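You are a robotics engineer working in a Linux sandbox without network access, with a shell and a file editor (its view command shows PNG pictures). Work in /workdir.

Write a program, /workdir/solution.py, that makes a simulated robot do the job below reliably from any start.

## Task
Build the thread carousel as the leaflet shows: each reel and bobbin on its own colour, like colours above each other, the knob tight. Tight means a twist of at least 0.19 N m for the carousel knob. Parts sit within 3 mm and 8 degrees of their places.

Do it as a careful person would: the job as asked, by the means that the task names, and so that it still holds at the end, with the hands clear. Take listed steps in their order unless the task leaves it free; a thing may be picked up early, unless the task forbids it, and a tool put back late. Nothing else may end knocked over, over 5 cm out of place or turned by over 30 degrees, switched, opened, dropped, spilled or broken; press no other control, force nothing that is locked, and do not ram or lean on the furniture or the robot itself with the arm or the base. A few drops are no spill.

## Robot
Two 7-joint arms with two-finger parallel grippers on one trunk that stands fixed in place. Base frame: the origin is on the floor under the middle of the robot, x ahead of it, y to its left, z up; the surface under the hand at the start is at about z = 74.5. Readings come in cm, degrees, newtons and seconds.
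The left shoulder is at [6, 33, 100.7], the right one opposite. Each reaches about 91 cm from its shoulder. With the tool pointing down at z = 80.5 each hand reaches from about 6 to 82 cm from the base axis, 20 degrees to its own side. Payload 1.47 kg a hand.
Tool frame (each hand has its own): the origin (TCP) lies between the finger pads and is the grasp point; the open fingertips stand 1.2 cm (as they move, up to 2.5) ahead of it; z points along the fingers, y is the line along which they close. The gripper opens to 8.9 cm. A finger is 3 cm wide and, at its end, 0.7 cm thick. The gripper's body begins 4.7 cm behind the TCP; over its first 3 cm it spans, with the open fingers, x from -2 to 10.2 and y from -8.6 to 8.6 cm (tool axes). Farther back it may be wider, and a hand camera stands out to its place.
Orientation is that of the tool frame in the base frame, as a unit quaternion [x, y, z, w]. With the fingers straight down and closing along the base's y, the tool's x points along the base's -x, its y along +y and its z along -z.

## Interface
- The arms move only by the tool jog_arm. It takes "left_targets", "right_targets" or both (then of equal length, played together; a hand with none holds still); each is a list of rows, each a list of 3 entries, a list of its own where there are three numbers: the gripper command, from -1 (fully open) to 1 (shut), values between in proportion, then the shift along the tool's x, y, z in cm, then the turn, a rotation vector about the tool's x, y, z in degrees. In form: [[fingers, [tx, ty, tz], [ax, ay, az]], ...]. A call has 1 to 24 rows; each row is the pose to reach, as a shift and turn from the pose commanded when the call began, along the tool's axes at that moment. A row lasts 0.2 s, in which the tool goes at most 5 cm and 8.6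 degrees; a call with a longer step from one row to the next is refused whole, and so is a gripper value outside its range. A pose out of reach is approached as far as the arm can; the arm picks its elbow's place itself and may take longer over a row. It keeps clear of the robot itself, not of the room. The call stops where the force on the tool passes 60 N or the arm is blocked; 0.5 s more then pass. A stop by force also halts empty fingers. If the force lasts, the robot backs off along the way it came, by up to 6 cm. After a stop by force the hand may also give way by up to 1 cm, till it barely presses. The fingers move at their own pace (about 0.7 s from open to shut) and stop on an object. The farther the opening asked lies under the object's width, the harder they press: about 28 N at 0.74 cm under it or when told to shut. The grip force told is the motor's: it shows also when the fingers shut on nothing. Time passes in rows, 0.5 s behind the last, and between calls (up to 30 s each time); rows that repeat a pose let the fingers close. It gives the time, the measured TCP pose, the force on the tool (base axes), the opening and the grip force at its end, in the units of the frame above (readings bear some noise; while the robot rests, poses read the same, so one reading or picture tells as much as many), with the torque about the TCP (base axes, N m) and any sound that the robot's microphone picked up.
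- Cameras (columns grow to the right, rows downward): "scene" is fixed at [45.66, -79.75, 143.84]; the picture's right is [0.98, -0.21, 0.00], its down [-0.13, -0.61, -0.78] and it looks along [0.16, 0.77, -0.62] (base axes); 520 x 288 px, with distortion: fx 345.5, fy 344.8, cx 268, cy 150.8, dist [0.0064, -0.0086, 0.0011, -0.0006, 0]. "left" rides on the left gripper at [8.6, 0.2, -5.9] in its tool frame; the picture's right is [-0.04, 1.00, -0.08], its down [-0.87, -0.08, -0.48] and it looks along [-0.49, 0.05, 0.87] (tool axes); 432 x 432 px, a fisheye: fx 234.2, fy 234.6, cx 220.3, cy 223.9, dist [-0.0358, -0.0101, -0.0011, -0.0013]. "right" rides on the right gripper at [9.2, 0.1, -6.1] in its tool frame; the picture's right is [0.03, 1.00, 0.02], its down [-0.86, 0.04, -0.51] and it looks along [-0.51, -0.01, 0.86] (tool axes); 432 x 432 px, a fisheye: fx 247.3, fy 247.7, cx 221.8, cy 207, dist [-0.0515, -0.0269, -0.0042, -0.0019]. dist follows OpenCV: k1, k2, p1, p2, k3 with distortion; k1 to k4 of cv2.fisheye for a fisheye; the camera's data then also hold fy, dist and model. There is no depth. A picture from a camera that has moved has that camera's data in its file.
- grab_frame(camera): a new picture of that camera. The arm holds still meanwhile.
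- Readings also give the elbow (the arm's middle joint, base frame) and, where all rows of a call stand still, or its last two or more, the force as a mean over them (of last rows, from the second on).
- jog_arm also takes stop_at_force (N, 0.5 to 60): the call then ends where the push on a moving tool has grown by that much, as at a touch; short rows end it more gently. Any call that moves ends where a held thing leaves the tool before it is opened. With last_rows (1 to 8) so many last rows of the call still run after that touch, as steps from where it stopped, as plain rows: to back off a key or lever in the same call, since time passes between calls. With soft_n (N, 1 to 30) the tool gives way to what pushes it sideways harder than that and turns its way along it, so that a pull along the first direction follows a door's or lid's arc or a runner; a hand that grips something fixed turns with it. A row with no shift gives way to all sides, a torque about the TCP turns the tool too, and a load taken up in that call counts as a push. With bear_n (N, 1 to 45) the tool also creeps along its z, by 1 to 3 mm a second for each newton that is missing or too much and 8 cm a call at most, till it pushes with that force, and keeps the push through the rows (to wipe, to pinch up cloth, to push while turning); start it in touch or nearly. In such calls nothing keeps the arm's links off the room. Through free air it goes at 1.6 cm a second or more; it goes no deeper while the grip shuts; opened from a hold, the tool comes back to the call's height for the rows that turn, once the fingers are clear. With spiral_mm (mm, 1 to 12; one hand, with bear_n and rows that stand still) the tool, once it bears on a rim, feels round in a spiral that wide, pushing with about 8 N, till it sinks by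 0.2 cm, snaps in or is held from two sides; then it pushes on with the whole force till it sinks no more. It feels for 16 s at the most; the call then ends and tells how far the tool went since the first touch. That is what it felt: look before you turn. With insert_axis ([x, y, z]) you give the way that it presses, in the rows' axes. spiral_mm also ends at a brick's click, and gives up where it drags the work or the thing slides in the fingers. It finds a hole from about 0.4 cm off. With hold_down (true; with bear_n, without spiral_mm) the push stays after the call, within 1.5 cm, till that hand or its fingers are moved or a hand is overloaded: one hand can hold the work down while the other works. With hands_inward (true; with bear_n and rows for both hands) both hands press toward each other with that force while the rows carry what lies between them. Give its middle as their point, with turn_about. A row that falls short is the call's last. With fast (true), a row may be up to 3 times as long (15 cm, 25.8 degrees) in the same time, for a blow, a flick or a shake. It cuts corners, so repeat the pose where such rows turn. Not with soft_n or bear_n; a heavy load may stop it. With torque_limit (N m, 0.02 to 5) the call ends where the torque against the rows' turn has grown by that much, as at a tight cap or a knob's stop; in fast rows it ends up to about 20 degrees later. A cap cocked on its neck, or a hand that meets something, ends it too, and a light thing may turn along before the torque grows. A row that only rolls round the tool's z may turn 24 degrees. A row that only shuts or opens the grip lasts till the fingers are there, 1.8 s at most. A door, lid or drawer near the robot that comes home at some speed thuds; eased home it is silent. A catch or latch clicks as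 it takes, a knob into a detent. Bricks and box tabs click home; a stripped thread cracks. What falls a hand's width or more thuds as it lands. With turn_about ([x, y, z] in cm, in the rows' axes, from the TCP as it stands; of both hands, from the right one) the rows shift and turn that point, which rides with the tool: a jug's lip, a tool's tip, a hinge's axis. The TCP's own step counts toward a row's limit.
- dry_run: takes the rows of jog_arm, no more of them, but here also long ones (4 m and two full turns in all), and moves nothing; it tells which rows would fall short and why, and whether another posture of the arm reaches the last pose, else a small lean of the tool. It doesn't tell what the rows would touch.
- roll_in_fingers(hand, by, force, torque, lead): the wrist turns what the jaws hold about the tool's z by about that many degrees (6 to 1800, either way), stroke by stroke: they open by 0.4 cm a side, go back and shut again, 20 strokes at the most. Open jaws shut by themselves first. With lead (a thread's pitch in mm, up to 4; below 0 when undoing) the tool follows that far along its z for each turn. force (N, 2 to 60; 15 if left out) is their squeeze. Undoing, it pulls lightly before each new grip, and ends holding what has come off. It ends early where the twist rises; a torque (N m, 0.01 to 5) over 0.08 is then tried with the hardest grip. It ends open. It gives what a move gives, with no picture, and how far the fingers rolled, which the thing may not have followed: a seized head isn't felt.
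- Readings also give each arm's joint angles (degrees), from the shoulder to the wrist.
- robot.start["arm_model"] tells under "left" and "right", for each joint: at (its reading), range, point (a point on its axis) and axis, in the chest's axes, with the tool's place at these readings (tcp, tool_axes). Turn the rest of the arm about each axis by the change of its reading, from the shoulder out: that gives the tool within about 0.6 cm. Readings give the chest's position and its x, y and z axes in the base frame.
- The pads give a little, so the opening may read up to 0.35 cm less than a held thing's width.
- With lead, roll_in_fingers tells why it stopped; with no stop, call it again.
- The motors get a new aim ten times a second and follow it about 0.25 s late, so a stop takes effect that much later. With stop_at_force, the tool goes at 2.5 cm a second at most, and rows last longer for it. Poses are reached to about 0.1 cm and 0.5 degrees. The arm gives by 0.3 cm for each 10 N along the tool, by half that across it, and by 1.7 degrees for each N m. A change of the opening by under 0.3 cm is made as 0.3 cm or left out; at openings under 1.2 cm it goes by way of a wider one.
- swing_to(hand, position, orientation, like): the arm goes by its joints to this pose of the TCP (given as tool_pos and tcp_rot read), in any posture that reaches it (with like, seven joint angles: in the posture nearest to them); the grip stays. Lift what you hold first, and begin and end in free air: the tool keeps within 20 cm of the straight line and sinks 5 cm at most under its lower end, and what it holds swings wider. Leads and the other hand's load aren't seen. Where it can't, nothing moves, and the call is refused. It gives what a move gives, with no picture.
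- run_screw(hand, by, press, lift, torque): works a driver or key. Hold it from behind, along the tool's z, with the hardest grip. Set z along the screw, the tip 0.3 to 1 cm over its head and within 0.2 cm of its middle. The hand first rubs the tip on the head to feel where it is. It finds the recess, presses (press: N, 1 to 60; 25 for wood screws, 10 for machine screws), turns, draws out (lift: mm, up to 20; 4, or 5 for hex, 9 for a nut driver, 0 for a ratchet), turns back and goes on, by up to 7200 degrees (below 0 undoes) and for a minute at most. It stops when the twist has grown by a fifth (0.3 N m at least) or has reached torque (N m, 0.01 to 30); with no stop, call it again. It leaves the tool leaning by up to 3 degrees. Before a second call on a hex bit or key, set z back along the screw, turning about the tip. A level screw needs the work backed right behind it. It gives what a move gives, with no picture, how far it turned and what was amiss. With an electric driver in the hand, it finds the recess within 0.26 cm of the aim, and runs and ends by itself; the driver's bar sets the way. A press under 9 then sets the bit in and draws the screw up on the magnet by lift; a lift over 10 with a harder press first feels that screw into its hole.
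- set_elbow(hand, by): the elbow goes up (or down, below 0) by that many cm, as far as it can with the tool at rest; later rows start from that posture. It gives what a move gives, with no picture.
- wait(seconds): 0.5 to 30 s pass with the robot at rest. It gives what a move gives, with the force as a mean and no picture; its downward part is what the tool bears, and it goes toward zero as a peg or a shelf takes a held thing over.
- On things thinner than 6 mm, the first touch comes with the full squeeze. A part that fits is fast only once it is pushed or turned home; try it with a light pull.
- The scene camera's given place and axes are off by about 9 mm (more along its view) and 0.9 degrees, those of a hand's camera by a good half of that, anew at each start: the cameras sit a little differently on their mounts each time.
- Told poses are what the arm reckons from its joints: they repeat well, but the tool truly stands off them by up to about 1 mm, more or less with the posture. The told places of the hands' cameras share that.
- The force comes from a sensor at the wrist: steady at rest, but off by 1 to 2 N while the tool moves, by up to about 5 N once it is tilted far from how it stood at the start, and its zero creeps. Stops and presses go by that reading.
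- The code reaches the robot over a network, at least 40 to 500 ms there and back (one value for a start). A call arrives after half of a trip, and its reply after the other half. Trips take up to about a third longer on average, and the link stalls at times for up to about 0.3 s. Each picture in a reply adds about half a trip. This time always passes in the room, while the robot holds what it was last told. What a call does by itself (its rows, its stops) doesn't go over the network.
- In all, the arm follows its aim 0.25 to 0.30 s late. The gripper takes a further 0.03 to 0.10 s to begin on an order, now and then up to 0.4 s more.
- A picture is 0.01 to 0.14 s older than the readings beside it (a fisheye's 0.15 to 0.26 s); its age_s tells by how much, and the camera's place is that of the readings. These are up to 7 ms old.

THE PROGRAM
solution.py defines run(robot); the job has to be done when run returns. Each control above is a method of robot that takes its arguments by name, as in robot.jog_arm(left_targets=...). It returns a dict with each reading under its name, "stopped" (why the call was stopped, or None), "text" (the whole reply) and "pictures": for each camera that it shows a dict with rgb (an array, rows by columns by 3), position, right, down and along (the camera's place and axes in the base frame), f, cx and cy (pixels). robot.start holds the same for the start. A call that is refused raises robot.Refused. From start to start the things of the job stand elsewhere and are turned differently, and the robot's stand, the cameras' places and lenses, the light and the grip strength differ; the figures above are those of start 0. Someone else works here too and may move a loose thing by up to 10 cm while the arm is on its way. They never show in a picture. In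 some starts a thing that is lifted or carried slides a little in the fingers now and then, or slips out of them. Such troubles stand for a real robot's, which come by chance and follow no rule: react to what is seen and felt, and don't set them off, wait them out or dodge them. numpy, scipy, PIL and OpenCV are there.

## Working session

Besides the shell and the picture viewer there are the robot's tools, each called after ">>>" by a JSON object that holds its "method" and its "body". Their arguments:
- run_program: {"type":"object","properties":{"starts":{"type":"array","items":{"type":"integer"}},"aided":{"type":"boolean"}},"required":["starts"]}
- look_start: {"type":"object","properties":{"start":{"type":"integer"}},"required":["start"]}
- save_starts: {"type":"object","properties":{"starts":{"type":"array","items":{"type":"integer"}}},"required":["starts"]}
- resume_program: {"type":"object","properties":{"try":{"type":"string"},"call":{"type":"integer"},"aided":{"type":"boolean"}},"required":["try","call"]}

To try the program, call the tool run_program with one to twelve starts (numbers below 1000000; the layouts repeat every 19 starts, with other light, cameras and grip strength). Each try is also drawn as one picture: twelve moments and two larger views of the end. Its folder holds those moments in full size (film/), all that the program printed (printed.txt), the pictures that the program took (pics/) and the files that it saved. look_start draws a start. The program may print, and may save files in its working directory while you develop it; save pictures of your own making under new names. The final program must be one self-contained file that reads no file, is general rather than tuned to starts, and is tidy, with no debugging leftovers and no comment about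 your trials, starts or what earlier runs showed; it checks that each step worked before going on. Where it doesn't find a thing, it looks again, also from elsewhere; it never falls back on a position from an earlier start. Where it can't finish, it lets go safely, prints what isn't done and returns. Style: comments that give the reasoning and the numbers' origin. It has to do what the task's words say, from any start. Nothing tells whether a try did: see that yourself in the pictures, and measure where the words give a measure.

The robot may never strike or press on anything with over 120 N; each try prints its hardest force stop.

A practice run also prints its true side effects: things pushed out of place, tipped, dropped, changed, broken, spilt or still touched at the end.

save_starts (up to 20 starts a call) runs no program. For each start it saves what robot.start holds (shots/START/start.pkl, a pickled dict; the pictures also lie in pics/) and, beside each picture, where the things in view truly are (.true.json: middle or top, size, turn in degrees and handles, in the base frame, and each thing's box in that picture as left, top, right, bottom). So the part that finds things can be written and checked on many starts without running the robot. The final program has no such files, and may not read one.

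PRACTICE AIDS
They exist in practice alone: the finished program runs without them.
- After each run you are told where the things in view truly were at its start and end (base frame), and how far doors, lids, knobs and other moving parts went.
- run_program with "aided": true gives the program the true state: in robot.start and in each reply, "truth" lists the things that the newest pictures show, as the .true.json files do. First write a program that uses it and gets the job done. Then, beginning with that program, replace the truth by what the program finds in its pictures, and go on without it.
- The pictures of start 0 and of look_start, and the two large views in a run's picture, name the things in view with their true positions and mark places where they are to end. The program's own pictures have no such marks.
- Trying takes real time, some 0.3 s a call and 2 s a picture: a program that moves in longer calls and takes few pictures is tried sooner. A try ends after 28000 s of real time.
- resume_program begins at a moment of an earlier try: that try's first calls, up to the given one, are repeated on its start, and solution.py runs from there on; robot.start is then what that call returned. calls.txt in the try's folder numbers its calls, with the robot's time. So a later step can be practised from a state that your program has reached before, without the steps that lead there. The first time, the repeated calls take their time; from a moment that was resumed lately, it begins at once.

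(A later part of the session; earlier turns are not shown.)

```bash
cd /workdir && cat src/f_scene.py
```

```text
# ---------------------------------------------------------------------------
# What is known of the table, and where a hand fits in
# ---------------------------------------------------------------------------

class Scene:
    CELL = 0.5

    def __init__(self):
        self.table, self.scale = 74.5, 1.0      # as told; measured before anything is touched
        self.base = self.deck = None            # the deck only once it sits on the post
        self.colours = None                     # of the spots, in the order of base.spots()
        self.loose, self.fitted, self.boards = {}, [], []
        self.leaflet = np.inf                   # it stands behind the base, no nearer than this
        self.cells = grid(np.arange(20, 90, self.CELL), np.arange(-55, 55, self.CELL), [0]).reshape(140, -1, 3)
        self.on_table = np.zeros(self.cells.shape[:2], bool)

    @property
    def plate(self):
        """The carousel's uppermost plate, by which it is located."""
        return self.deck or self.base

    def measured(self, base, views):
        """Take in one hand's measure of the base; the second hand's is averaged with the first."""
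        share = 0.5 if self.base else 1.0
        self.scale += share * (base.scale - self.scale)
        self.table += share * (base.along(0)[2] - self.table)
        self.colours = self.colours or spot_colours(base, views)
        self.base = Thing(BASE, self.scale, at_height(base.p, self.table + self.scale * POST_TOP / 2),
                          count_from(self.colours, base, views).R)
        self.leaflet = min(self.leaflet, base.p[0] + 13)

    def settled(self, thing, slant=8):
        """A part that slants by less than this stands flat on its floor, whose height is known better than its own."""
        if thing.axis[2] < 0 and thing.shape in (SPACER, REEL, BOBBIN):     # their ends are alike
            thing = thing.posed(thing.p, thing.R * [1, -1, -1])
        if thing.tilt > slant:
            return thing
        foot = thing.p[2] - thing.height / 2
        sink = min((foot - self.floor(thing.p, margin, thing.shape) for margin in (0, thing.radius)), key=abs)
        return thing.posed(thing.p - sink * (abs(sink) < 0.65) * UP, swing(thing.axis, UP) @ thing.R)

    def map_table(self, views):
        under = [gap(self.cells, thing.p) < thing.radius + thing.height / 2 + 3 for thing in self.things()]
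        under += [board.distance(self.cells) < 2 for board in self.boards]
        self.on_table = bare_table(self.cells + self.table * UP, views) | np.any(under, axis=0)

    def move_carousel(self, plate):
        if self.deck:
            spin = plate.R @ self.base.R.T
            # The deck has a few degrees of play on the post.
            self.base = self.base.posed(at_height(plate.p, self.base.p[2]),
                                        plate.R if norm(rotvec_of(spin)) > 7 else None)
            self.deck = plate
        else:
            self.base = plate

    def seat(self, name):
        """The part as it is to sit on the carousel."""
        shape, colour = name
        plate = self.base if shape in (SPACER, REEL, DECK) else self.deck
        p = plate.along(SEAT[shape] - SEAT.get(plate.shape, 0) + shape.height / 2)
        if colour:
            p = at_height(plate.spots()[self.colours.index(colour)], p[2])
        return Thing(shape, self.scale, p, plate.R, colour)

    def carousel(self):
        return [self.base] + [self.deck if name[0] is DECK else self.seat(name) for name in self.fitted]

    def things(self, but=None):
        return [thing for thing in self.carousel() + list(self.loose.values()) if thing.name != but]

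    def obstacles(self, but):
        return np.vstack([thing.surface() for thing in self.things(but)] + [board.pegs for board in self.boards])

    def floor(self, points, margin=0.0, but=None):
        """The height of the table, board or plate under each point."""
        z = np.full(np.shape(points)[:-1], self.table)
        for board in self.boards:
            z = np.where(board.distance(points) <= margin, self.table + BOARD, z)
        for plate in (self.loose.get((DECK, None)), self.base, self.deck):
            if plate and plate.shape is not but:
                z = np.where(gap(points, plate.p) <= plate.radius + margin, plate.along(PLATE[plate.shape.name])[2], z)
        return z

    def clearance(self, arm, p, axes, opening, points):
        """The room round the hand. Its body, whose shape is known less well, counts as 0.6 cm larger."""
        boxes = hand_boxes(opening)
        spare = np.r_[np.zeros(4), np.full(len(boxes) - 4, 0.6)]
        corners = p + box_corners(boxes) @ axes.T
        over_floor = (corners[..., 2] - self.floor(corners, 0.3)).min(axis=1) + np.where(spare, 0, 0.5)
        # The leaflet stands behind the parts, 3 cm at least, and leans back at 60 degrees.
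        foot = max(self.leaflet, (p + 2.5 * axes[:, 2])[0] + 3.0)
        before_leaflet = (0.87 * (foot - corners[..., 0]) + 0.5 * (corners[..., 2] - self.table)).min(axis=1)
        room = np.min([box_distance((points - p) @ axes, boxes).min(axis=0, initial=9), over_floor, before_leaflet + 0.6], axis=0)
        wrist = arm.wrist(p, axes)
        round_wrist = min(norm(points - wrist, axis=1).min(initial=99), wrist[2] - self.table) - 7.0
        return min((room - spare).min(), round_wrist)

    def safe_height(self, arm, p, axes, points):
        """How high the TCP has to be at this place for hand, wrist and load to pass 2 cm
        over all that is within 3 cm of them, and over a reel that may have been moved here."""
        balls = [(corner, 1.5, 0.0) for corner in box_corners(hand_boxes(arm.opening)).reshape(-1, 3) @ axes.T]
        balls += [(share * (arm.wrist(p, axes) - p), 7.0, 7.0) for share in (0.7, 1.0)]
        if arm.held:
            balls += [(point, 0.0, 0.0) for point in arm.held.surface()[::3] @ axes.T]
        points = points[gap(points, p) < 40]
        return 2.0 + max(points[gap(points, p + offset) < wide + 3.0, 2].max(initial=self.table + 5.0) + deep - offset[2]
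                         for offset, wide, deep in balls)

    def best_pose(self, arm, options, points, least):
        """Of the (cost, TCP, axes, opening) options, the best one that the arm reaches, also from
        above, counting lack of room and the turn to get there as costs."""
        best = None
        heading = split_axes(arm.axes)[0]
        rated = [(cost + 0.001 * abs(arm.roll(p, axes)) + 0.002 * abs(wrap(split_axes(axes)[0] - heading)), p, axes, opening)
                 for cost, p, axes, opening in options
                 if arm.reaches(p, axes) and arm.reaches(p + 6 * UP, axes) and abs(arm.roll(p, axes)) < 152]
        for cost, p, axes, opening in sorted(rated, key=lambda option: option[0]):
            if best and cost > best[0]:
                break
            room = self.clearance(arm, p, axes, opening, points)
            cost += 25 * max(0.0, 0.7 - room) ** 2
            if room > least and (not best or cost < best[0]):
                best = cost, p, axes, opening
        return best

    def grasp(self, arm, part, failed):
        """How to take a part. Best is along its axis, so that it can go straight onto the carousel.
        A far one needs a leaning hand. A lying one is taken with so much lean that a quarter
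        turn of the hand stands it up."""
        standing = part.tilt < 40
        if standing:
            frame, up, tall, depth = swing(UP, part.axis), part.axis, part.height, DEPTH[part.shape]
            headings = np.arange(0.0, 360.0, 7.5)
            leans = {lean: (lean > 0) * 0.5 + (lean > 10) * 3 + lean / 25 for lean in (0, 5, 10, 20, 27, 35, 42, 50)}
        else:
            frame, up, tall, depth = np.eye(3), UP, part.width, part.radius + 0.8
            headings = bearing(part.axis) + np.array([0.0, 180.0])
            leans = {55: 0, 50: 0.3, -30: 0.6, 45: 0.9, -25: 1.2, -20: 1.5, 0: 6, 15: 6.5, 30: 7}
        if part.shape is DECK:
            tall = part.height - PLATE["deck"]
            # Its turn on the post is prescribed, and the wrist has to be able to get there.
            spin = bearing(self.base.R[:, 0]) - bearing(part.R[:, 0]) - arm.outward(self.base.p)
            headings = headings[np.abs(wrap(headings + spin)) < 125]
        top = part.along(part.shape.height) if standing else part.p + part.radius * UP
        options = []
        for lean, cost in leans.items():
            # A leaning finger takes the part near its lower corner, which must clear the floor.
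            aside = np.clip(lean / 25, -1, 1)
            deepest = min(depth, tall - 0.28 - (1.5 - abs(aside)) * np.sin(np.radians(abs(lean))))
            for heading in headings:
                axes = frame @ tool_axes(heading, lean)
                tried = 2.0 * sum(abs(wrap(2 * (heading - other))) < 50 for other in failed)
                for extra, deep, shift, play in ((0, 1, 0, 1.8), (0.4, 1, 0, 1.1), (0.9, 1, 0.5, 1.1),
                                                 (0.9, 1, -0.5, 1.1), (2.0, 0.65, 0, 1.1)):
                    if abs(aside + shift) <= 1:
                        p = top - deep * deepest * up - axes @ [-aside - shift, 0, fingertip(part.width)]
                        options.append((cost + extra + tried, p, axes, part.width + play))
        return self.best_pose(arm, options, self.obstacles(part.name), -0.15)

    def seating(self, arm, spins=np.arange(-180.0, 180.0, 3.0)):
        """The hand's pose that puts what it holds on its seat; only the deck's turn is prescribed."""
        part = arm.load
        seat = self.seat(part.name)
        upright = swing(part.axis, UP)
        if part.shape is DECK:
            spins = [bearing(seat.R[:, 0]) - bearing((upright @ part.R)[:, 0])]
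        options = []
        for spin in spins:
            axes = turn(spin * UP) @ upright @ arm.axes
            # From outside, the camera sees most of the plate.
            cost = -0.1 * axes[:2, 0] @ (seat.p - self.base.p)[:2]
            options += [(cost + 8 * short, seat.p + short * UP - axes @ arm.held.p, axes, part.width + 0.7)
                        for short in SHORT.get(part.shape, (0,))]
        points = self.obstacles(part.name) if part.colour else np.zeros((0, 3))
        return self.best_pose(arm, options, points, -0.2)

    def room(self, ignore=()):
        """For each cell, how far it is to the table's edge, a board or a thing."""
        room = cv2.distanceTransform(np.pad(self.on_table, 1).astype(np.uint8), cv2.DIST_L2, 5)[1:-1, 1:-1] * self.CELL
        away = [board.distance(self.cells) for board in self.boards]
        away += [gap(self.cells, thing.p) - max(thing.radius, thing.height / 2 * np.sin(np.radians(thing.tilt)))
                 for thing in [self.base, *self.loose.values()] if thing.shape not in ignore]
        return np.min([room - 1.5, self.leaflet - self.cells[..., 0]] + away, axis=0)

    def work_spot(self, arms):
        """Where the base should stand: near both shoulders, clear of the rest, with a free straight way there."""
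        room = self.room(ignore=(BASE,)).astype(np.float32) - self.base.radius
        ways = self.base.p[:2] + np.linspace(0, 1, 30)[:, None, None, None] * (self.cells - self.base.p)[..., :2]
        along = sample(room, (ways - self.cells[0, 0, :2])[..., ::-1] / self.CELL)
        cost = np.maximum(np.max([gap(self.cells, arm.shoulder) for arm in arms], axis=0), 53.0)
        cost += 0.8 * np.maximum(0, 5 - room) + 0.05 * gap(self.cells, self.base.p)
        cost[(along.min(axis=0) < np.minimum(along[0] - 0.2, 0.8))] = np.inf
        return at_height(self.cells[np.unravel_index(cost.argmin(), cost.shape)], self.base.p[2])

    def setting_down(self, arm, spots=None):
        """The hand's pose that stands what it holds on free table, where it can be taken from
        straight above. If the hand can't turn that far, the part may drop upright from a slant
        well short of tipping, or is laid down again."""
        part = arm.load
        spins = [0.0] if spots else np.arange(0.0, 360.0, 15.0)
        if not spots:
            room = self.room() - max(part.radius, part.height / 2)
            cost = np.maximum(0, 5 - room) + 0.1 * np.abs(gap(self.cells, arm.shoulder) - 46)
            cost += 0.3 * np.maximum(0, 24 - gap(self.cells, self.base.p))
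            cost[(room < 1.2) | (gap(self.cells, arm.shoulder) > 65)] = np.inf
            spots = []
            while np.isfinite(cost.min()) and len(spots) < 12:
                spots.append((cost.min(), self.cells[np.unravel_index(cost.argmin(), cost.shape)]))
                cost[gap(self.cells, spots[-1][1]) < 7] = np.inf
        ends = (1, -1) if part.shape in (SPACER, REEL, BOBBIN) else (1,)
        slants = list(np.arange(0, 0.45 * np.degrees(np.arctan2(2 * part.radius, part.height)), 5.0)) + [90.0]
        options = []
        for end, slant in ((end, slant) for end in ends for slant in slants):
            axes = swing(end * part.axis, UP) @ arm.axes
            axes = turn(-slant * unit(split_axes(axes)[1])) @ axes
            a = np.radians(slant)
            height = part.height / 2 * np.cos(a) + part.radius * np.sin(a)
            lean = norm(split_axes(axes)[1])
            if lean < 62:
                for spin in spins:
                    spun = turn(spin * UP) @ axes
                    options += [(cost + slant / 8, at_height(spot, self.table + height) - spun @ arm.held.p, spun, part.width + 1.5)
                                for cost, spot in spots]
        return self.best_pose(arm, options, self.obstacles(part.name), 0.2)
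```

```bash
cd /workdir && cat src/g_job.py
```

```text
# ---------------------------------------------------------------------------
# The job
# ---------------------------------------------------------------------------

# Camera places from which each hand sees every bit of its half of the table at least twice.
LOOKOUTS = {"left": [(76, 10), (78, 32), (63, 22), (62, 40), (48, 36), (48, 14)],
            "right": [(74, -22), (75, -40), (60, -44), (60, -24), (45, -22), (45, -40)]}
MIDDLE_LOOKOUTS = [(38, -12), (38, 10), (54, 12), (56, -12), (70, -10), (68, 6)]
TIGHT = 0.26        # N m: the task's 0.19 and a margin for the wrist sensor's noise


def need(condition, trouble):
    if not condition:
        raise Trouble(trouble)
    return condition


class Job:
    def __init__(self, robot):
        state = dict(robot.start)
        self.left, self.right = self.arms = [Arm(robot, side, state) for side in ("left", "right")]
        self.scene = Scene()
        self.last_seen = {}                             # where to look first for a part that is gone
        self.failed = {name: [] for name in NAMES}      # headings at which a grasp went wrong
        self.tight = False

    # -- Getting about ------------------------------------------------------

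    def travel(self, arm, p, axes, settle=2):
        """Straight up, over all that is in the way, and straight down. Only one hand is over the work."""
        for other in self.arms:
            if other is not arm and not other.parked:
                self.park(other)
        self.fly(arm, p, axes, settle)
        arm.parked = False

    def fly(self, arm, p, axes, settle):
        scene, start = self.scene, (arm.tcp, arm.axes)
        way = [start] + arm.line(start, (p, axes), 3.2, unwind=True)
        if scene.base:
            points = scene.obstacles(arm.held and arm.held.name)
            heights = np.array([max(q[2], scene.safe_height(arm, q, a, points)) for q, a in way])
        else:
            heights = np.array([max(q[2], scene.table + POST_TOP + 5) for q, _ in way])
        steps = np.arange(len(way))
        way = [start] + [(at_height(q, (heights - 2.3 * np.abs(steps - k)).max()), a) for k, (q, a) in enumerate(way)] + [(p, axes)]
        poses = [(arm.within_reach(q, a), a) for one, two in zip(way, way[1:]) for q, a in arm.line(one, two)]
        stopped = arm.play(poses + poses[-1:] * settle)
        need(arm.holds or not arm.held, "it slipped out")
        need(not stopped, f"the way was blocked: {stopped}")

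    def park(self, arm):
        p = np.array([30.0, 46.0 * arm.sign, self.scene.table + 30])
        self.fly(arm, p, tool_axes(arm.outward(p) + np.clip(arm.roll(arm.tcp, arm.axes), -130, 130)), 0)
        arm.parked = True

    def look_from(self, arm, xy, height, heading=None, lean=32.0):
        """A picture with the camera this high over a place; at the usual lean it looks straight down."""
        eye = at_height(xy, self.scene.table + height)
        axes = tool_axes(arm.outward(eye) if heading is None else heading, lean)
        self.travel(arm, arm.within_reach(eye - axes @ arm.mount.eye, axes), axes)
        return arm.look()

    # -- Finding things -----------------------------------------------------

    def spot_base(self, view):
        middle = view.eye + view.R[:, 2] * 20
        plate = find_plate(BASE, 1.0, Sweep([view], middle - 32, middle + 32), [self.scene.table + PLATE["base"]], 0.12)
        return plate if plate and plate.score > 0.6 else None

    def calibrate(self, arm):
        """Look at the empty base from six sides. That gives the camera's error on its mount,
        the table's height and the kit's scale."""
        scene = self.scene
        base = scene.base
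        for lookout in [(62, -4)] + MIDDLE_LOOKOUTS[::-1]:
            base = base or self.spot_base(self.look_from(arm, lookout, 36))
            side = 1 if arm.roll(arm.tcp, arm.axes) > 0 else -1
            seen = []
            for roll, lean, height in ((130, 0, 26.5), (55, 25, 29), (0, 45, 31), (0, 15, 39), (-55, 25, 29), (-130, 0, 26.5)):
                if base:
                    heading = arm.outward(base.p) + side * roll
                    place = base.p + level(heading) * height * np.tan(np.radians(24 - lean))
                    view = self.look_from(arm, place, height, heading, lean)
                    plate = self.spot_base(view)
                    seen += [(view, plate)] if plate else []
                    base = plate or base
            if len(seen) < 5:
                base = None
            elif gap(seen[0][1].p, base.p) < 4:
                views, plates = zip(*seen)
                base, misfit = calibrate(views, plates)
                # Views of a base that stood still agree within 0.1 cm.
                if misfit.max() < 0.15:
                    scene.measured(base, views)
                    return list(views)
                arm.mount.correct(np.zeros(6))
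        raise Trouble("the base was not found")

    def scan(self, arm, lookouts, wanted):
        """Look down from these places for the wanted parts, and for any that are no longer where they were."""
        scene = self.scene
        arm.asked_opening = OPEN
        views = [self.look_from(arm, lookout, 29.5) for lookout in lookouts]
        sweep = Sweep(views, np.min(lookouts, axis=0) - 16, np.max(lookouts, axis=0) + 16)
        wanted = list(wanted)
        for name, thing in list(scene.loose.items()):
            if sum(gap(view.eye, thing.p) < 18 for view in views) > 1 and match(thing, views, scene.things(name))[0] < 0.25:
                wanted.append(name)
                self.forget(name)
        if (DECK, None) in wanted:
            wanted.remove((DECK, None))
            deck = find_plate(DECK, scene.scale, sweep, scene.table + PLATE["deck"] + np.array([0, BOARD]), 0.05)
            if deck and deck.score > 0.55:
                scene.loose[deck.name] = count_from(scene.colours, deck, views)
        scene.loose.update(find_parts(wanted, scene.scale, sweep, scene.table, scene.things()))
        return sweep

    def survey(self):
        scene, views = self.scene, []
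        for arm, shapes in ((self.right, (DECK, DISH, CUSHION, KNOB)), (self.left, (SPACER, REEL, BOBBIN))):
            views += self.calibrate(arm)
            sweep = self.scan(arm, LOOKOUTS[arm.side], [name for name in NAMES if name[0] in shapes])
            views += sweep.views
            board = find_board(sweep, scene.table + BOARD, scene.things())
            if board:
                scene.boards.append(board)
                if REEL in shapes:
                    board.add_pegs(scene.scale)
        scene.map_table(views)

    def forget(self, name):
        self.last_seen[name] = self.scene.loose.pop(name).p

    def nearest_arm(self, p):
        return min(self.arms, key=lambda arm: gap(p, arm.shoulder) + 12 * arm.parked)

    def search(self, name):
        """First round the place where the part was last, then all over the table."""
        rounds = [(arm, LOOKOUTS[arm.side]) for arm in self.arms] + [(self.right, MIDDLE_LOOKOUTS)]
        if name in self.last_seen:
            p = self.last_seen[name]
            rounds.sort(key=lambda r: gap(np.mean(r[1], axis=0), p[:2]))
            rounds.insert(0, (self.nearest_arm(p), p[:2] + 9 * level(np.array([45.0, 135, 225, 315]))[:, :2]))
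        for arm, lookouts in rounds:
            self.scan(arm, lookouts, [name])
            if name in self.scene.loose:
                return self.scene.loose[name]
        raise Trouble("it was not found")

    def locate(self, arm, views):
        """Bring the carousel's place up to date; tells whether it was about where it was believed to be."""
        scene = self.scene
        plate = scene.plate
        seen = track(plate, views, scene.things(plate.name))
        known = seen.score > 0.5
        if not known:
            seen = refind_plate(plate, views[-1:], ())
            need(seen.score > 0.35, "the carousel was not seen")
            seen = count_from(scene.colours, seen, views[-1:])
        scene.move_carousel(seen)
        return known

    def look_at_carousel(self, arm):
        p = self.scene.base.p
        for aside in (0, 90, -90):
            try:
                view = self.look_from(arm, p + (8 if aside else 2) * level(arm.outward(p) + aside), 31)
                self.locate(arm, [view])
                return view
            except Trouble:
                pass
        raise Trouble("the carousel was not found")

    # -- Handling -----------------------------------------------------------

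    def draw_base_near(self):
        """Where the base starts, no hand reaches over its post with the fingers down. It weighs
        more than a hand may carry, so it is slid, held low on the post so that it can't tip."""
        scene = self.scene
        for _ in range(5):
            base, spot = scene.base, scene.work_spot(self.arms)
            if gap(spot, base.p) < 3:
                return
            arm = self.nearest_arm(base.p)
            heading = arm.outward((spot + base.p) / 2)
            axes = tool_axes(heading, 45)
            p = base.along(7.0) - 1.1 * axes[:, 2]
            arm.asked_opening = 5.0
            self.travel(arm, p - 9 * axes[:, 2], axes)
            try:
                if not self.locate(arm, [arm.look()]):
                    continue
                p = scene.base.along(7.0) - 1.1 * axes[:, 2]
                need(not arm.move(p, axes, stop_at_force=8), "the hand met the post")
                arm.jaws(0)
                need(0.6 < arm.opening < 1.7, "the jaws missed the post")
                # Bearing a part of its weight makes it slide easily.
                arm.move(p + 0.25 * UP, axes)
                arm.move(p + 0.25 * UP + spot - scene.base.p, axes, step=1.5)
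                arm.move(at_height(arm.tcp, p[2]), axes)
                scene.move_carousel(scene.plate.posed(scene.plate.p + at_height(arm.tcp - p, 0)))
            except Trouble as trouble:
                print(f"Base: {trouble}")
            arm.jaws(5.0)
            arm.move(arm.tcp - 7 * axes[:, 2], settle=0)
            self.look_at_carousel(arm)

    def best_grasp(self, name):
        """The better hand for a part, and its grasp."""
        part = self.scene.loose[name]
        grasps = [(arm, self.scene.grasp(arm, part, self.failed[name])) for arm in self.arms if gap(part.p, arm.shoulder) < 90]
        return min([(arm, (grasp[0] + 2.5 * arm.parked + 0.01 * gap(part.p, arm.shoulder), *grasp[1:])) for arm, grasp in grasps if grasp],
                   key=lambda choice: choice[1][0], default=None)

    def see_part(self, name, views):
        scene = self.scene
        part = track(scene.loose[name], views, scene.things(name))
        if part.score < 0.35:
            self.forget(name)
            raise Trouble("it is no longer there")
        scene.loose[name] = part
        return part

    def pick(self, name):
        scene = self.scene
        part = scene.loose[name] = scene.settled(scene.loose.get(name) or self.search(name))
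        arm, (_, p, axes, opening) = need(self.best_grasp(name), "there is no room for the fingers")
        offset = p - part.p
        arm.asked_opening = opening
        self.travel(arm, at_height(p, max(p[2] + 4, scene.table + 9)), axes)
        views = [arm.look()]
        part = self.see_part(name, views)
        if arm.lower(part.p + offset, axes):
            self.failed[name].append(split_axes(axes)[0])
            arm.move(arm.tcp + 0.15 * UP)
            need(arm.tcp[2] - (part.p + offset)[2] < 0.4 * DEPTH[part.shape], "the fingers met something")
            offset = arm.tcp - part.p
        views.append(arm.look())
        self.see_part(name, views[1:])
        scene.loose[name] = part
        part = self.see_part(name, views)
        if norm(part.p + offset - arm.tcp) > 0.25:
            arm.move(part.p + offset, axes, step=0.2, stop_at_force=4)
        arm.jaws(part.width - 1.2)
        if abs(arm.opening - part.width) > 0.35:
            self.failed[name].append(split_axes(axes)[0])
            trouble = f"the jaws shut to {arm.opening:.1f} cm"
            arm.jaws(opening)
            raise Trouble(trouble)
        # The jaws centre the part and set it square between them.
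        arm.load = scene.loose.pop(name)
        held = arm.held
        arm.held = held.posed(held.p * [1, 0, 1], swing(held.axis, unit(held.axis * [1, 0, 1])) @ held.R)
        return arm

    def see_load(self, arm, view):
        """Measure how the part sits in the jaws: it may have slid or swung between them."""
        need(arm.holds, "it slipped out")
        part, axes = arm.load, arm.axes
        spin = 4 if part.shape is DECK else 0.01
        frame = dict(frame=axes)
        seen = fit(best_shift(part, [view], (), grid(span(0.3, 0.1), span(0.1, 0.1), [0]) @ axes.T), [view],
                   slack=(0.2, 0.1, 0.02, 0.5, 0.5, spin), prior=part, **frame)
        shifts = grid(span(1.0, 0.1), [0], span(1.0, 0.1)) @ axes.T
        guesses = [best_shift(seen.posed(seen.p, turn(angle * axes[:, 1]) @ seen.R), [view], (), shifts) for angle in span(30, 5)]
        slid = fit(max(guesses, key=lambda t: t.score), [view], slack=(0.3, 0.05, 0.3, 1, 5, spin), **frame)
        arm.load = slid if slid.score > seen.score + 0.1 else seen
        return seen, slid

    def let_go(self, arm, opening, rise):
        arm.jaws(opening)
        arm.held = None
        arm.move(arm.within_reach(arm.tcp + rise * UP, arm.axes), step=2.0, settle=2)

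    def set_down(self, arm):
        scene = self.scene
        _, p, axes, _ = need(scene.setting_down(arm), "there is no room to set it down")
        self.travel(arm, p + 4 * UP, axes)
        self.see_load(arm, arm.look())
        _, p, axes, opening = need(scene.setting_down(arm, [(0, arm.load.p)]), "there is no room to set it down")
        arm.lower(p - 0.4 * UP, axes, force=3)
        need(arm.holds, "it slipped out")
        part = arm.load
        self.let_go(arm, opening, 4)
        scene.loose[part.name] = scene.settled(part, 35)

    def insert(self, arm):
        """Line the part's bore up with its pin, both seen by the same camera, and lower it."""
        scene, shape = self.scene, arm.held.shape
        pin = scene.base.along(PIN.get(shape, POST_TOP))[2]

        def over_pin(pose, height):
            _, p, axes, _ = pose
            return p + (pin + height - (p + axes @ arm.held.p)[2] + arm.held.height / 2) * UP, axes

        pose, views = scene.seating(arm), []
        for _ in range(6):
            need(pose and arm.held.axis[2] < -0.96, "it sits askew in the jaws")
            p, axes = over_pin(pose, 1.2 if views else 5.0)
            if views and norm(p - arm.tcp) < 12 and norm(rotvec_of(axes @ arm.axes.T)) < 20:
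                arm.move(p, axes, step=2.0, settle=2)
            else:
                # The deck would hide the base from the camera, so its first look is from beside.
                self.travel(arm, p - (8 if shape is DECK else 0) * axes[:, 0], axes)
                views = []
            views = views[:1] + [arm.look()]
            self.see_load(arm, views[-1])
            views[-1].load = arm.load
            if not self.locate(arm, views):
                views = []
            pose = scene.seating(arm, [0.0]) or scene.seating(arm)
            if pose and len(views) > 1 and norm(over_pin(pose, 1.2)[0] - arm.tcp) < 0.7 and norm(rotvec_of(pose[2] @ arm.axes.T)) < 8:
                arm.move(*over_pin(pose, 0.5))
                if self.push_home(arm, over_pin(pose, -0.5)[0] if shape is KNOB else pose[1], pose[2]):
                    return pose[3]
                arm.move(at_height(arm.tcp, over_pin(pose, 1.2)[0][2]), step=1.0)
        raise Trouble("it does not go on")

    def push_home(self, arm, p, axes):
        """Lower the part onto its seat; where it lands on the pin or on the post's shoulder, feel for the way in."""
        for _ in range(3):
            arm.lower(p - 0.2 * UP, axes, slowly=20)
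            need(arm.holds, "it slipped out")
            height = arm.tcp[2]
            if height < p[2] + (0.25 if arm.held.shape is KNOB else 0.5):
                return True
            arm.play([(arm.tcp, arm.axes)] * 4, bear_n=5, spiral_mm=3)
            need(arm.holds, "it slipped out")
            if arm.tcp[2] > height - 0.2:
                return False
            p = at_height(arm.tcp, p[2])
        return False

    def tighten(self, arm):
        z = arm.tcp[2]
        for _ in range(3):
            stopped = arm.call("roll_in_fingers", hand=arm.side, by=1800, torque=TIGHT, lead=1.25)
            print("roll", stopped, arm.tcp[2] - z, arm.state.get("fingers rolled"))
            if stopped:
                self.tight = "torque asked" in stopped
                break

    def fit_part(self, name):
        scene = self.scene
        arm = self.pick(name)
        if arm.held.axis[2] > -0.97 or not scene.seating(arm):
            self.set_down(arm)
            return
        opening = self.insert(arm)
        if name[0] is KNOB:
            self.tighten(arm)
        if name[0] is DECK:
            scene.deck = scene.seat(name)
        scene.fitted.append(name)
        self.let_go(arm, opening, 4)
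        view = arm.look()
        self.locate(arm, [view])
        track(scene.seat(name), [view], scene.things(name), 0.3)

    def recover(self):
        """After a trouble: stand what is still held on the table, and note where anything fell."""
        for arm in self.arms:
            for _ in range(3):
                if arm.held and arm.holds:
                    try:
                        self.set_down(arm)
                    except Trouble as trouble:
                        print(f"Setting down: {trouble}")
            if arm.held:
                self.last_seen[arm.held.name] = arm.load.p
                arm.held = None

    def easiest(self, names):
        """Parts that are easy to take go first and make room round the others."""
        def cost(name):
            choice = name in self.scene.loose and self.best_grasp(name)
            return choice[1][0] + 20 * (self.scene.loose[name].tilt > 40) if choice else 100

        return min(names, key=cost) if len(names) > 1 else names[0]

    def build(self):
        for step in STEPS:
            attempts = dict.fromkeys(step, 0)
            while names := [name for name in step if name not in self.scene.fitted]:
                name = self.easiest(names)
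                attempts[name] += 1
                need(attempts[name] <= 8, f"the {title(name)} could not be fitted")
                try:
                    self.fit_part(name)
                except Trouble as trouble:
                    print(f"The {title(name)}: {trouble}")
                    self.recover()


def run(robot):
    job = Job(robot)
    try:
        job.survey()
        job.draw_base_near()
        job.build()
    except Trouble as trouble:
        print(f"Stopped: {trouble}.")
    for arm in job.arms:
        if not arm.parked:
            job.park(arm)
    missing = [title(name) for name in NAMES if name not in job.scene.fitted]
    print(f"Not fitted: {', '.join(missing)}." if missing else "The carousel is built." if job.tight else "The knob is not tight.")
```

```bash
cd /workdir && cat dev/rec.py dev/load.py dev/ed.py mk.sh lg.sh sm.py dev/t_load.py dev/t_slide.py; sed -n 18,32p src/c_vision.py; ls runs
```

```text
# ---- development recorder ----
import pickle, time, sys, builtins, traceback
np.set_printoptions(suppress=True, precision=2, linewidth=200)
SHOTS = []; LOG = open('log.txt', 'w'); CALLS = [0]; STATES = {}; JOB = []; TRUTH = {}
def log(*a):
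    builtins.print(f"[{CALLS[0]} {JOB[0].left.state['time']:.0f}s]" if JOB else '', *a, file=LOG, flush=True)
def print(*a): builtins.print(*[str(x)[:150] for x in a]); log('PRINT', *a)
_SH = {s.name: s for s in (BASE, DECK, SPACER, REEL, BOBBIN, DISH, CUSHION, KNOB)}
def _t(t): return t and (t.shape.name, t.scale, t.p, t.R, t.colour)
def _u(t): return t and Thing(_SH[t[0]], *t[1:])
def _state(j):
    s = j.scene
    return dict(table=s.table, scale=s.scale, base=_t(s.base), deck=_t(s.deck), colours=s.colours, loose=[_t(t) for t in s.loose.values()], fitted=[(n[0].name, n[1]) for n in s.fitted],
                boards=[b.__dict__ for b in s.boards], leaflet=s.leaflet, on_table=np.packbits(s.on_table),
                arms=[(a.mount.eye, a.mount.R, a.mount.error, a.mount.white, a.asked_opening, _t(a.held), a.parked) for a in j.arms])
def _restore(j, d):
    s = j.scene; s.table, s.scale, s.base, s.deck, s.colours, s.leaflet = d['table'], d['scale'], _u(d['base']), _u(d['deck']), d['colours'], d['leaflet']
    s.loose = {t.name: t for t in map(_u, d['loose'])}; s.fitted = [(_SH[a], b) for a, b in d['fitted']]; s.on_table = np.unpackbits(d['on_table']).reshape(s.on_table.shape) > 0
    for b in d['boards']: s.boards.append(Board.__new__(Board)); s.boards[-1].__dict__.update(b)
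    for a, x in zip(j.arms, d['arms']):
        a.mount.eye, a.mount.R = x[:2]; a.mount.correct(x[2]); a.mount.white, a.asked_opening, a.held, a.parked = x[3], x[4], _u(x[5]), x[6]
def _err(t):
    key = {'reel': f'{t.colour} cotton', 'bobbin': f'{t.colour} machine'}.get(t.shape.name, t.shape.name)
    for n, x in TRUTH.items():
        if key in n: return f"err {t.p - x['centre']} tilt {t.tilt:.1f}/{x['tilt']}"
    return f'at {t.p} tilt {t.tilt:.1f}'
def _look(self):
    r = self.robot.grab_frame(camera=self.side); CALLS[0] += 1
    pic = r["pictures"][self.side]; TRUTH.clear(); TRUTH.update({t['name']: t for t in r.get('truth') or [] if 'centre' in t})
    SHOTS.append(dict(pic={k: v for k, v in pic.items() if k != 'rgb'}, side=self.side, opening=self.opening, truth=r.get('truth'), tag=sys._getframe(1).f_code.co_name + '<' + sys._getframe(2).f_code.co_name, time=self.state['time'], call=CALLS[0],
                      mount=(self.mount.eye, self.mount.R, self.mount.error.copy()), joints=self.read('joint angles'), state=_state(JOB[0])))
    log(' look', len(SHOTS) - 1, SHOTS[-1]['tag'])
    v = View(pic, self.mount, self.opening); v.index = len(SHOTS) - 1
    return v
Arm.look = _look
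def _wrap(cls, name, after=None, before=None):
    f = getattr(cls, name)
    def g(*a, **k):
        if before: before(*a, **k)
        r = f(*a, **k)
        if after: after(r, *a, **k)
        return r
    setattr(cls, name, g)
def _call(r, A, control, **k):
    CALLS[0] += 1; who = [f.name for f in traceback.extract_stack()[:-2] if f.name not in ('g', 'play', 'fly')][-2:]
    h, t = split_axes(A.axes); extra = [l for l in A.state['text'].split('\n') if not l.startswith(('left_', 'right_', 'chest', 'time', 'truth')) and 'allow' not in l]
    log('  ', A.side[0], '.'.join(who), A.tcp, f'h{h:.0f} l{norm(t):.0f} w{A.opening} F', A.read('ft_force'), 'Tz', A.read('torque')[2], 'el', round(A.read('elbow')[2]), 'j7', round(A.read('joint angles')[6]), *[f'{a}={b}' for a, b in k.items() if 'targets' not in a and a != 'stop_at_force'], ' | '.join(e.split('; the comm')[0][:130] for e in extra))
_wrap(Arm, 'call', _call)
_wrap(Job, '__init__', lambda r, j, robot: JOB.append(j))
def _begin(j, name): STATES[CALLS[0]] = _state(j); log('PART', title(name))
_wrap(Job, 'fit_part', before=_begin)
_track = track
def track(thing, views, others, *a, **k):
    t = _track(thing, views, others, *a, **k); log(' track', title(t.name), len(views), f'sc {t.score:.2f} moved', t.p - thing.p, f'{rotvec_of(t.R @ thing.R.T)[2]:.1f}', _err(t)); return t
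_wrap(Job, 'see_load', lambda r, j, A, v: log(' load', ' | '.join(f'sc {t.score:.2f} {(t.p - A.tcp) @ A.axes} {_err(t)}' for t in r)))
_wrap(Job, 'scan', lambda r, j, A, l, W: [log(' found', title(n), *((f'{j.scene.loose[n].score:.2f}', j.scene.loose[n].p, _err(j.scene.loose[n])) if n in j.scene.loose else ['NOT'])) for n in W])
_run = run
def run(robot):
    t0 = time.time(); c0 = time.process_time()
    try:
        (resumed if 'resumed' in globals() else _run)(robot)
    finally:
        builtins.print(f'real {time.time() - t0:.0f} cpu {time.process_time() - c0:.0f}')
        pickle.dump(SHOTS, open('shots.pkl', 'wb')); pickle.dump(STATES, open('states.pkl', 'wb'))
import pickle, glob, sys, time, os
sys.path.insert(0,'/workdir/dev')
from mont import mont
for f in sorted(glob.glob('/workdir/src/[a-z]_*.py')):
    exec(compile(open(f).read(), f, 'exec'))
np.set_printoptions(suppress=True, precision=2, linewidth=200)
def shots_of(k):
    d = k if isinstance(k,str) else ('/workdir/runs/009_start%d' if k < 12 else '/workdir/runs/010_start%d') % k
    return pickle.load(open(d + '/shots.pkl', 'rb'))
def views_of(S, keep_error=False):
    mounts = {}; V = []
    for i, s in enumerate(S):
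        key = (s['side'], tuple(s['mount'][2])) if keep_error else s['side']
        if key not in mounts:
            m = Mount.__new__(Mount); m.eye, m.R = s['mount'][:2]; m.correct(s['mount'][2] if keep_error else np.zeros(6)); mounts[key] = m
        v = View(s['pic'], mounts[key], s['opening']); v.index = i; v.truth = s['truth']; v.side = s['side']; V.append(v)
    return V, mounts
def survey_of(k, side):
    CAL=pickle.load(open('/workdir/dev/cal.pkl','rb'))[k][side]
    S=shots_of(k); idx=range(2,13) if side=='right' else range(13,25)
    V,M=views_of([S[i] for i in idx]); M[side].correct(CAL[0]); M[side].white=np.median([v.rgb[60:300:4,60:-60:4] for v in V[:5]],axis=(0,1,2))
    return V, CAL[1], CAL[2], Thing(BASE,CAL[1],CAL[3],CAL[4])
def truth_things(T,scale):
    out=[]
    for t in T:
        n=t['name']; sh=REEL if 'reel' in n else BOBBIN if 'machine' in n else SPACER if 'spacer' in n else BASE if 'base' in n else DECK if 'deck' in n else DISH if 'dish' in n else CUSHION if 'cushion' in n else KNOB if 'knob' in n else None
        if sh is None: continue
        th=Thing(sh,scale,t['centre'],turn((t['yaw']-90)*UP),n.split()[0] if sh in (REEL,BOBBIN) else None); th.true_tilt=t['tilt']; th.raw=t; out.append(th)
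    return out
def draw(view,things,sc=2,col=(0,255,255),others=()):
    im=cv2.resize(np.clip(view.rgb*1.15,0,255).astype(np.uint8),None,fx=sc,fy=sc,interpolation=cv2.INTER_CUBIC)
    for t in things:
        P,_,_=visible_outline(t,view,others)
        for u in (view.project(P)+.5)*sc-.5: cv2.circle(im,(int(u[0]*16),int(u[1]*16)),10,col,-1,cv2.LINE_AA,4)
    return im
SH={s.name:s for s in (BASE,DECK,SPACER,REEL,BOBBIN,DISH,CUSHION,KNOB)}
def found_of(k): return [Thing(SH[f[0]],*f[1:]) for f in pickle.load(open(f'/workdir/dev/found{k}.pkl','rb'))]
class FakeArm(Arm):
    def __init__(s,side):
        s.side=side; s.sign=1 if side=='left' else -1; s.shoulder=np.array([6,33.*s.sign,100.7]); s.held=None; s.state={}; s.put(np.array([45,0,100.]),tool_axes(0))
    def put(s,p,axes): s.state[s.side+'_tool_pos']=p; s.state[s.side+'_tcp_rot']=Rotation.from_matrix(axes).as_quat()
def scene_of(k):
    T=found_of(k); B,bare,tz=pickle.load(open(f'/workdir/dev/boards{k}.pkl','rb')); S=Scene(); S.base=T[0]; S.scale=T[0].scale; S.table=tz; S.colours=list(COLOURS)
    S.boards=[Board(*b) for b in B]; S.boards[0].add_pegs(S.scale); S.leaflet=S.base.p[0]+13
    for t in T[1:]:
        if t.tilt<12: t=t.posed(at_height(t.p,tz+(.8 if t.along(0)[2]-tz>.4 else 0)+t.height/2),swing(t.axis,UP)@t.R)
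        S.loose[t.name]=t
    S.on_table=bare|np.any([gap(S.cells,t.p)<t.radius+3+t.height/2 for t in T]+[b.distance(S.cells)<2 for b in S.boards],axis=0)
    return S
_src=open('/workdir/dev/rec.py').read(); exec(_src[_src.index('_SH ='):_src.index('def _err')])
class Run:
    def __init__(s,name):
        s.dir='/workdir/runs/'+name; s.S=pickle.load(open(s.dir+'/shots.pkl','rb'))
        s.files=sorted([f for f in glob.glob(s.dir+'/pics/*.png') if not os.path.basename(f).startswith('000')],key=lambda f:int(os.path.basename(f).split('_')[0]))[-len(s.S):]
    def at(s,call): return next(i for i,x in enumerate(s.S) if x['call']>=call)
    def get(s,i):
        x=s.S[i]; j=Job.__new__(Job); j.scene=Scene(); j.left,j.right=j.arms=[FakeArm('left'),FakeArm('right')]
        for a in j.arms: a.mount=Mount.__new__(Mount)
        _restore(j,x['state']); A=j.left if x['side']=='left' else j.right
        v=View(dict(x['pic'],rgb=cv2.imread(s.files[i])[...,::-1]),A.mount,x['opening']); A.put(v.tcp,v.axes); A.state[A.side+'_opening']=x['opening']
        v.tag,v.call,v.truth=x['tag'],x['call'],x['truth']; j.failed={n:[] for n in NAMES}
        if A.held: v.load_=A.load
        return j,A,v
def crop(v,things,centre,half=55,sc=4,others=()):
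    im=draw(v,things,sc,others=others); u=(v.project(centre)*sc).astype(int); h=half*sc
    return cv2.copyMakeBorder(im,h,h,h,h,0)[max(u[1],0):max(u[1],0)+2*h,max(u[0],0):max(u[0],0)+2*h]
def sub(f,a,b):
    f='/workdir/'+f; s=open(f).read(); assert s.count(a)==1,(f,a,s.count(a)); open(f,'w').write(s.replace(a,b))
def between(f,a,b,new):
    f='/workdir/'+f; s=open(f).read(); i=s.index(a); k=s.index(b,i+1) if b else len(s); open(f,'w').write(s[:i]+new+s[k:])
#!/bin/sh
cd /workdir; cat src/[a-z]_*.py dev/rec.py "$@" > solution.py; python -m pyflakes solution.py 2>/dev/null | grep -v redefinition; python -m py_compile solution.py
#!/bin/sh
# lg.sh run from to
awk -v a=$2 -v b=$3 '{n=substr($1,2)+0; if(n>=a&&n<=b)print}' /workdir/runs/$1/log.txt | sed -E 's/stopped in row [0-9]+ \((left|right) hand\): //; s/the force on the tool changed by as much as was asked/TOUCH/; s/ +/ /g; s/\[ /[/g; s/ \]/]/g; s/ j7 -?[0-9]+//; s/Tz -?0\.0[01]? //; s/ [0-9]+s\]/]/'| cut -c1-210
# one line per try: parts, troubles, spirals, weak scores
import sys,re
for r in sys.argv[1:]:
    L=open(f'/workdir/runs/{r}/log.txt').read().split('\n'); part='survey'; out=[]; tag=''; final=[]
    for l in L:
        m=re.match(r'\[(\d+) (\d+)s\]\s+(.*)',l)
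        if not m: continue
        c,t,s=m.groups()
        if s.startswith('PART'): part=s[5:]
        elif s.startswith('look'): tag=s.split()[2]
        elif s.startswith('PRINT'): out.append(f'{c}!{s[6:60]}')
        elif 'spiral_mm' in s: out.append(f'{c} spiral {part} '+(re.findall(r'touch: (\[.*?\])',s) or [''])[0].replace(' ',''))
        elif 'like=' in s: out.append(f'{c} swing')
        elif 'out of reach' in s: out.append(f'{c} SHORT')
        elif 'set_down.lower' in s: out.append(f'{c} down {part}')
        elif 'heard' in s and 'let_go' in s: out.append(f'{c} heard {part}')
        elif 'pick.' in s and 'force on the tool' in s: out.append(f'{c} touch {part}')
        elif s.startswith('track'):
            sc=float(s.split(' sc ')[1][:5].split()[0]); what=s.split(' sc ')[0][6:-2]
            if sc<.42 and not (what=='base' and tag.startswith('look_from')): out.append(f'{c} weak {what} {tag[:4]} {sc}')
    print(r,t+'s:',' | '.join(out[:40]))
exec(open('/workdir/dev/load.py').read())
D=[]
for r in ('011_start0','012_start4','012_start6'):
    R=Run(r)
    for i,x in enumerate(R.S[:125]):
        if x['tag'].startswith('insert') and R.S[i-1]['tag'].startswith('pick'):
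            j,A,v=R.get(i); T={t.name:t for t in truth_things(x['truth'],j.scene.scale)}
            if A.held.name in T and A.held.colour: D.append((A,v,T[A.held.name],r[4:]+f':{x["call"]}'))
def est(A,v,tilt):
    part,axes=A.load,A.axes
    G=[best_shift(part.posed(part.p,turn(a*axes[:,1])@part.R),[v],(),grid(span(.4,.05),span(.1,.05),[0])@axes.T) for a in span(tilt,2)]
    g=max(G,key=lambda t:t.score-.004*norm(rotvec_of(t.R@part.R.T)))
    return fit(g,[v],slack=(.1,.1,.001,.01,.01,.01),frame=axes,reaches=(1.5,1.5))
def report(tag,tilt,sh):
    E=[];S=[];bad=[]
    for A,v,T,n in D:
        if A.held.shape is not sh: continue
        t=est(A,v,tilt) if tilt is not None else A.load; e=(t.p-T.p)@A.axes; E.append(e); S.append(t.score)
        if abs(e[0])>.17 or abs(t.tilt-min(T.true_tilt,180-T.true_tilt))>2.5: bad.append(f'{n} {t.colour} {e[0]:.2f} t{t.tilt:.0f}/{T.true_tilt}')
    print(tag,sh.name,'mean',np.mean(E,0),'sd',np.std(E,0),f'score {np.mean(S):.2f} min {np.min(S):.2f}',bad)
report('prior',None,REEL); report('A',0,REEL); report('A tilt',8,REEL)
REEL.solids=np.array([(0.32,4.0,1.38),(0.02,0.32,1.47),(4.0,4.3,1.47)]); REEL.rings=np.array([(4.3,1.47),(4.31,.38),(0.02,1.47),(0.02,.38),(4.0,1.47),(0.33,1.38)])
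report('B',0,REEL); report('B tilt',8,REEL)
report('prior',None,BOBBIN); report('A',0,BOBBIN)
exec(open('/workdir/dev/load.py').read())
for r in sys.argv[1:]:
    R=Run(r); out=[]; last=None
    for i,x in enumerate(R.S):
        if not x['tag'].startswith(('insert','pick','set_down')) or not x['truth']: continue
        j,A,v=R.get(i); T={t.name:t for t in truth_things(x['truth'],j.scene.scale)}
        if x['tag'].startswith('pick'): last={n:(t.p-v.tcp)@v.axes for n,t in T.items()}; continue
        n=A.held.name
        if n in T and n in last:
            q=(T[n].p-v.tcp)@v.axes; d=q-last[n]; last[n]=q
            if np.abs(d).max()>.16 or T[n].true_tilt>3: out.append(f'{x["call"]} {title(n)} {d} t{T[n].true_tilt}')
    print(r,f'scale {j.scene.scale:.3f}',out)
    u, _, vt = np.linalg.svd(np.array([picture["right"], picture["down"], picture["along"]], float).T)
    return np.array(picture["position"], float), u @ vt


class Mount:
    """Where a camera is told to sit in its tool frame, and by how much that is off."""

    def __init__(self, picture, tcp, axes):
        eye, R = camera_pose(picture)
        self.eye, self.R = axes.T @ (eye - tcp), axes.T @ R
        self.white = np.full(3, 128.0)      # how the grey table looks to this camera
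        self.correct(np.zeros(6))

    def correct(self, error):
        self.error, self.twist = np.array(error), turn(error[3:])
002_start0
003_start0
004_start0
005_start0
006_start0
007_start0
008_start0
009_start0
009_start1
009_start10
009_start11
009_start2
009_start3
009_start4
009_start5
009_start6
009_start7
009_start8
009_start9
010_start12
010_start13
010_start14
010_start15
010_start16
010_start17
010_start18
011_start0
012_start13
012_start2
012_start4
012_start6
```

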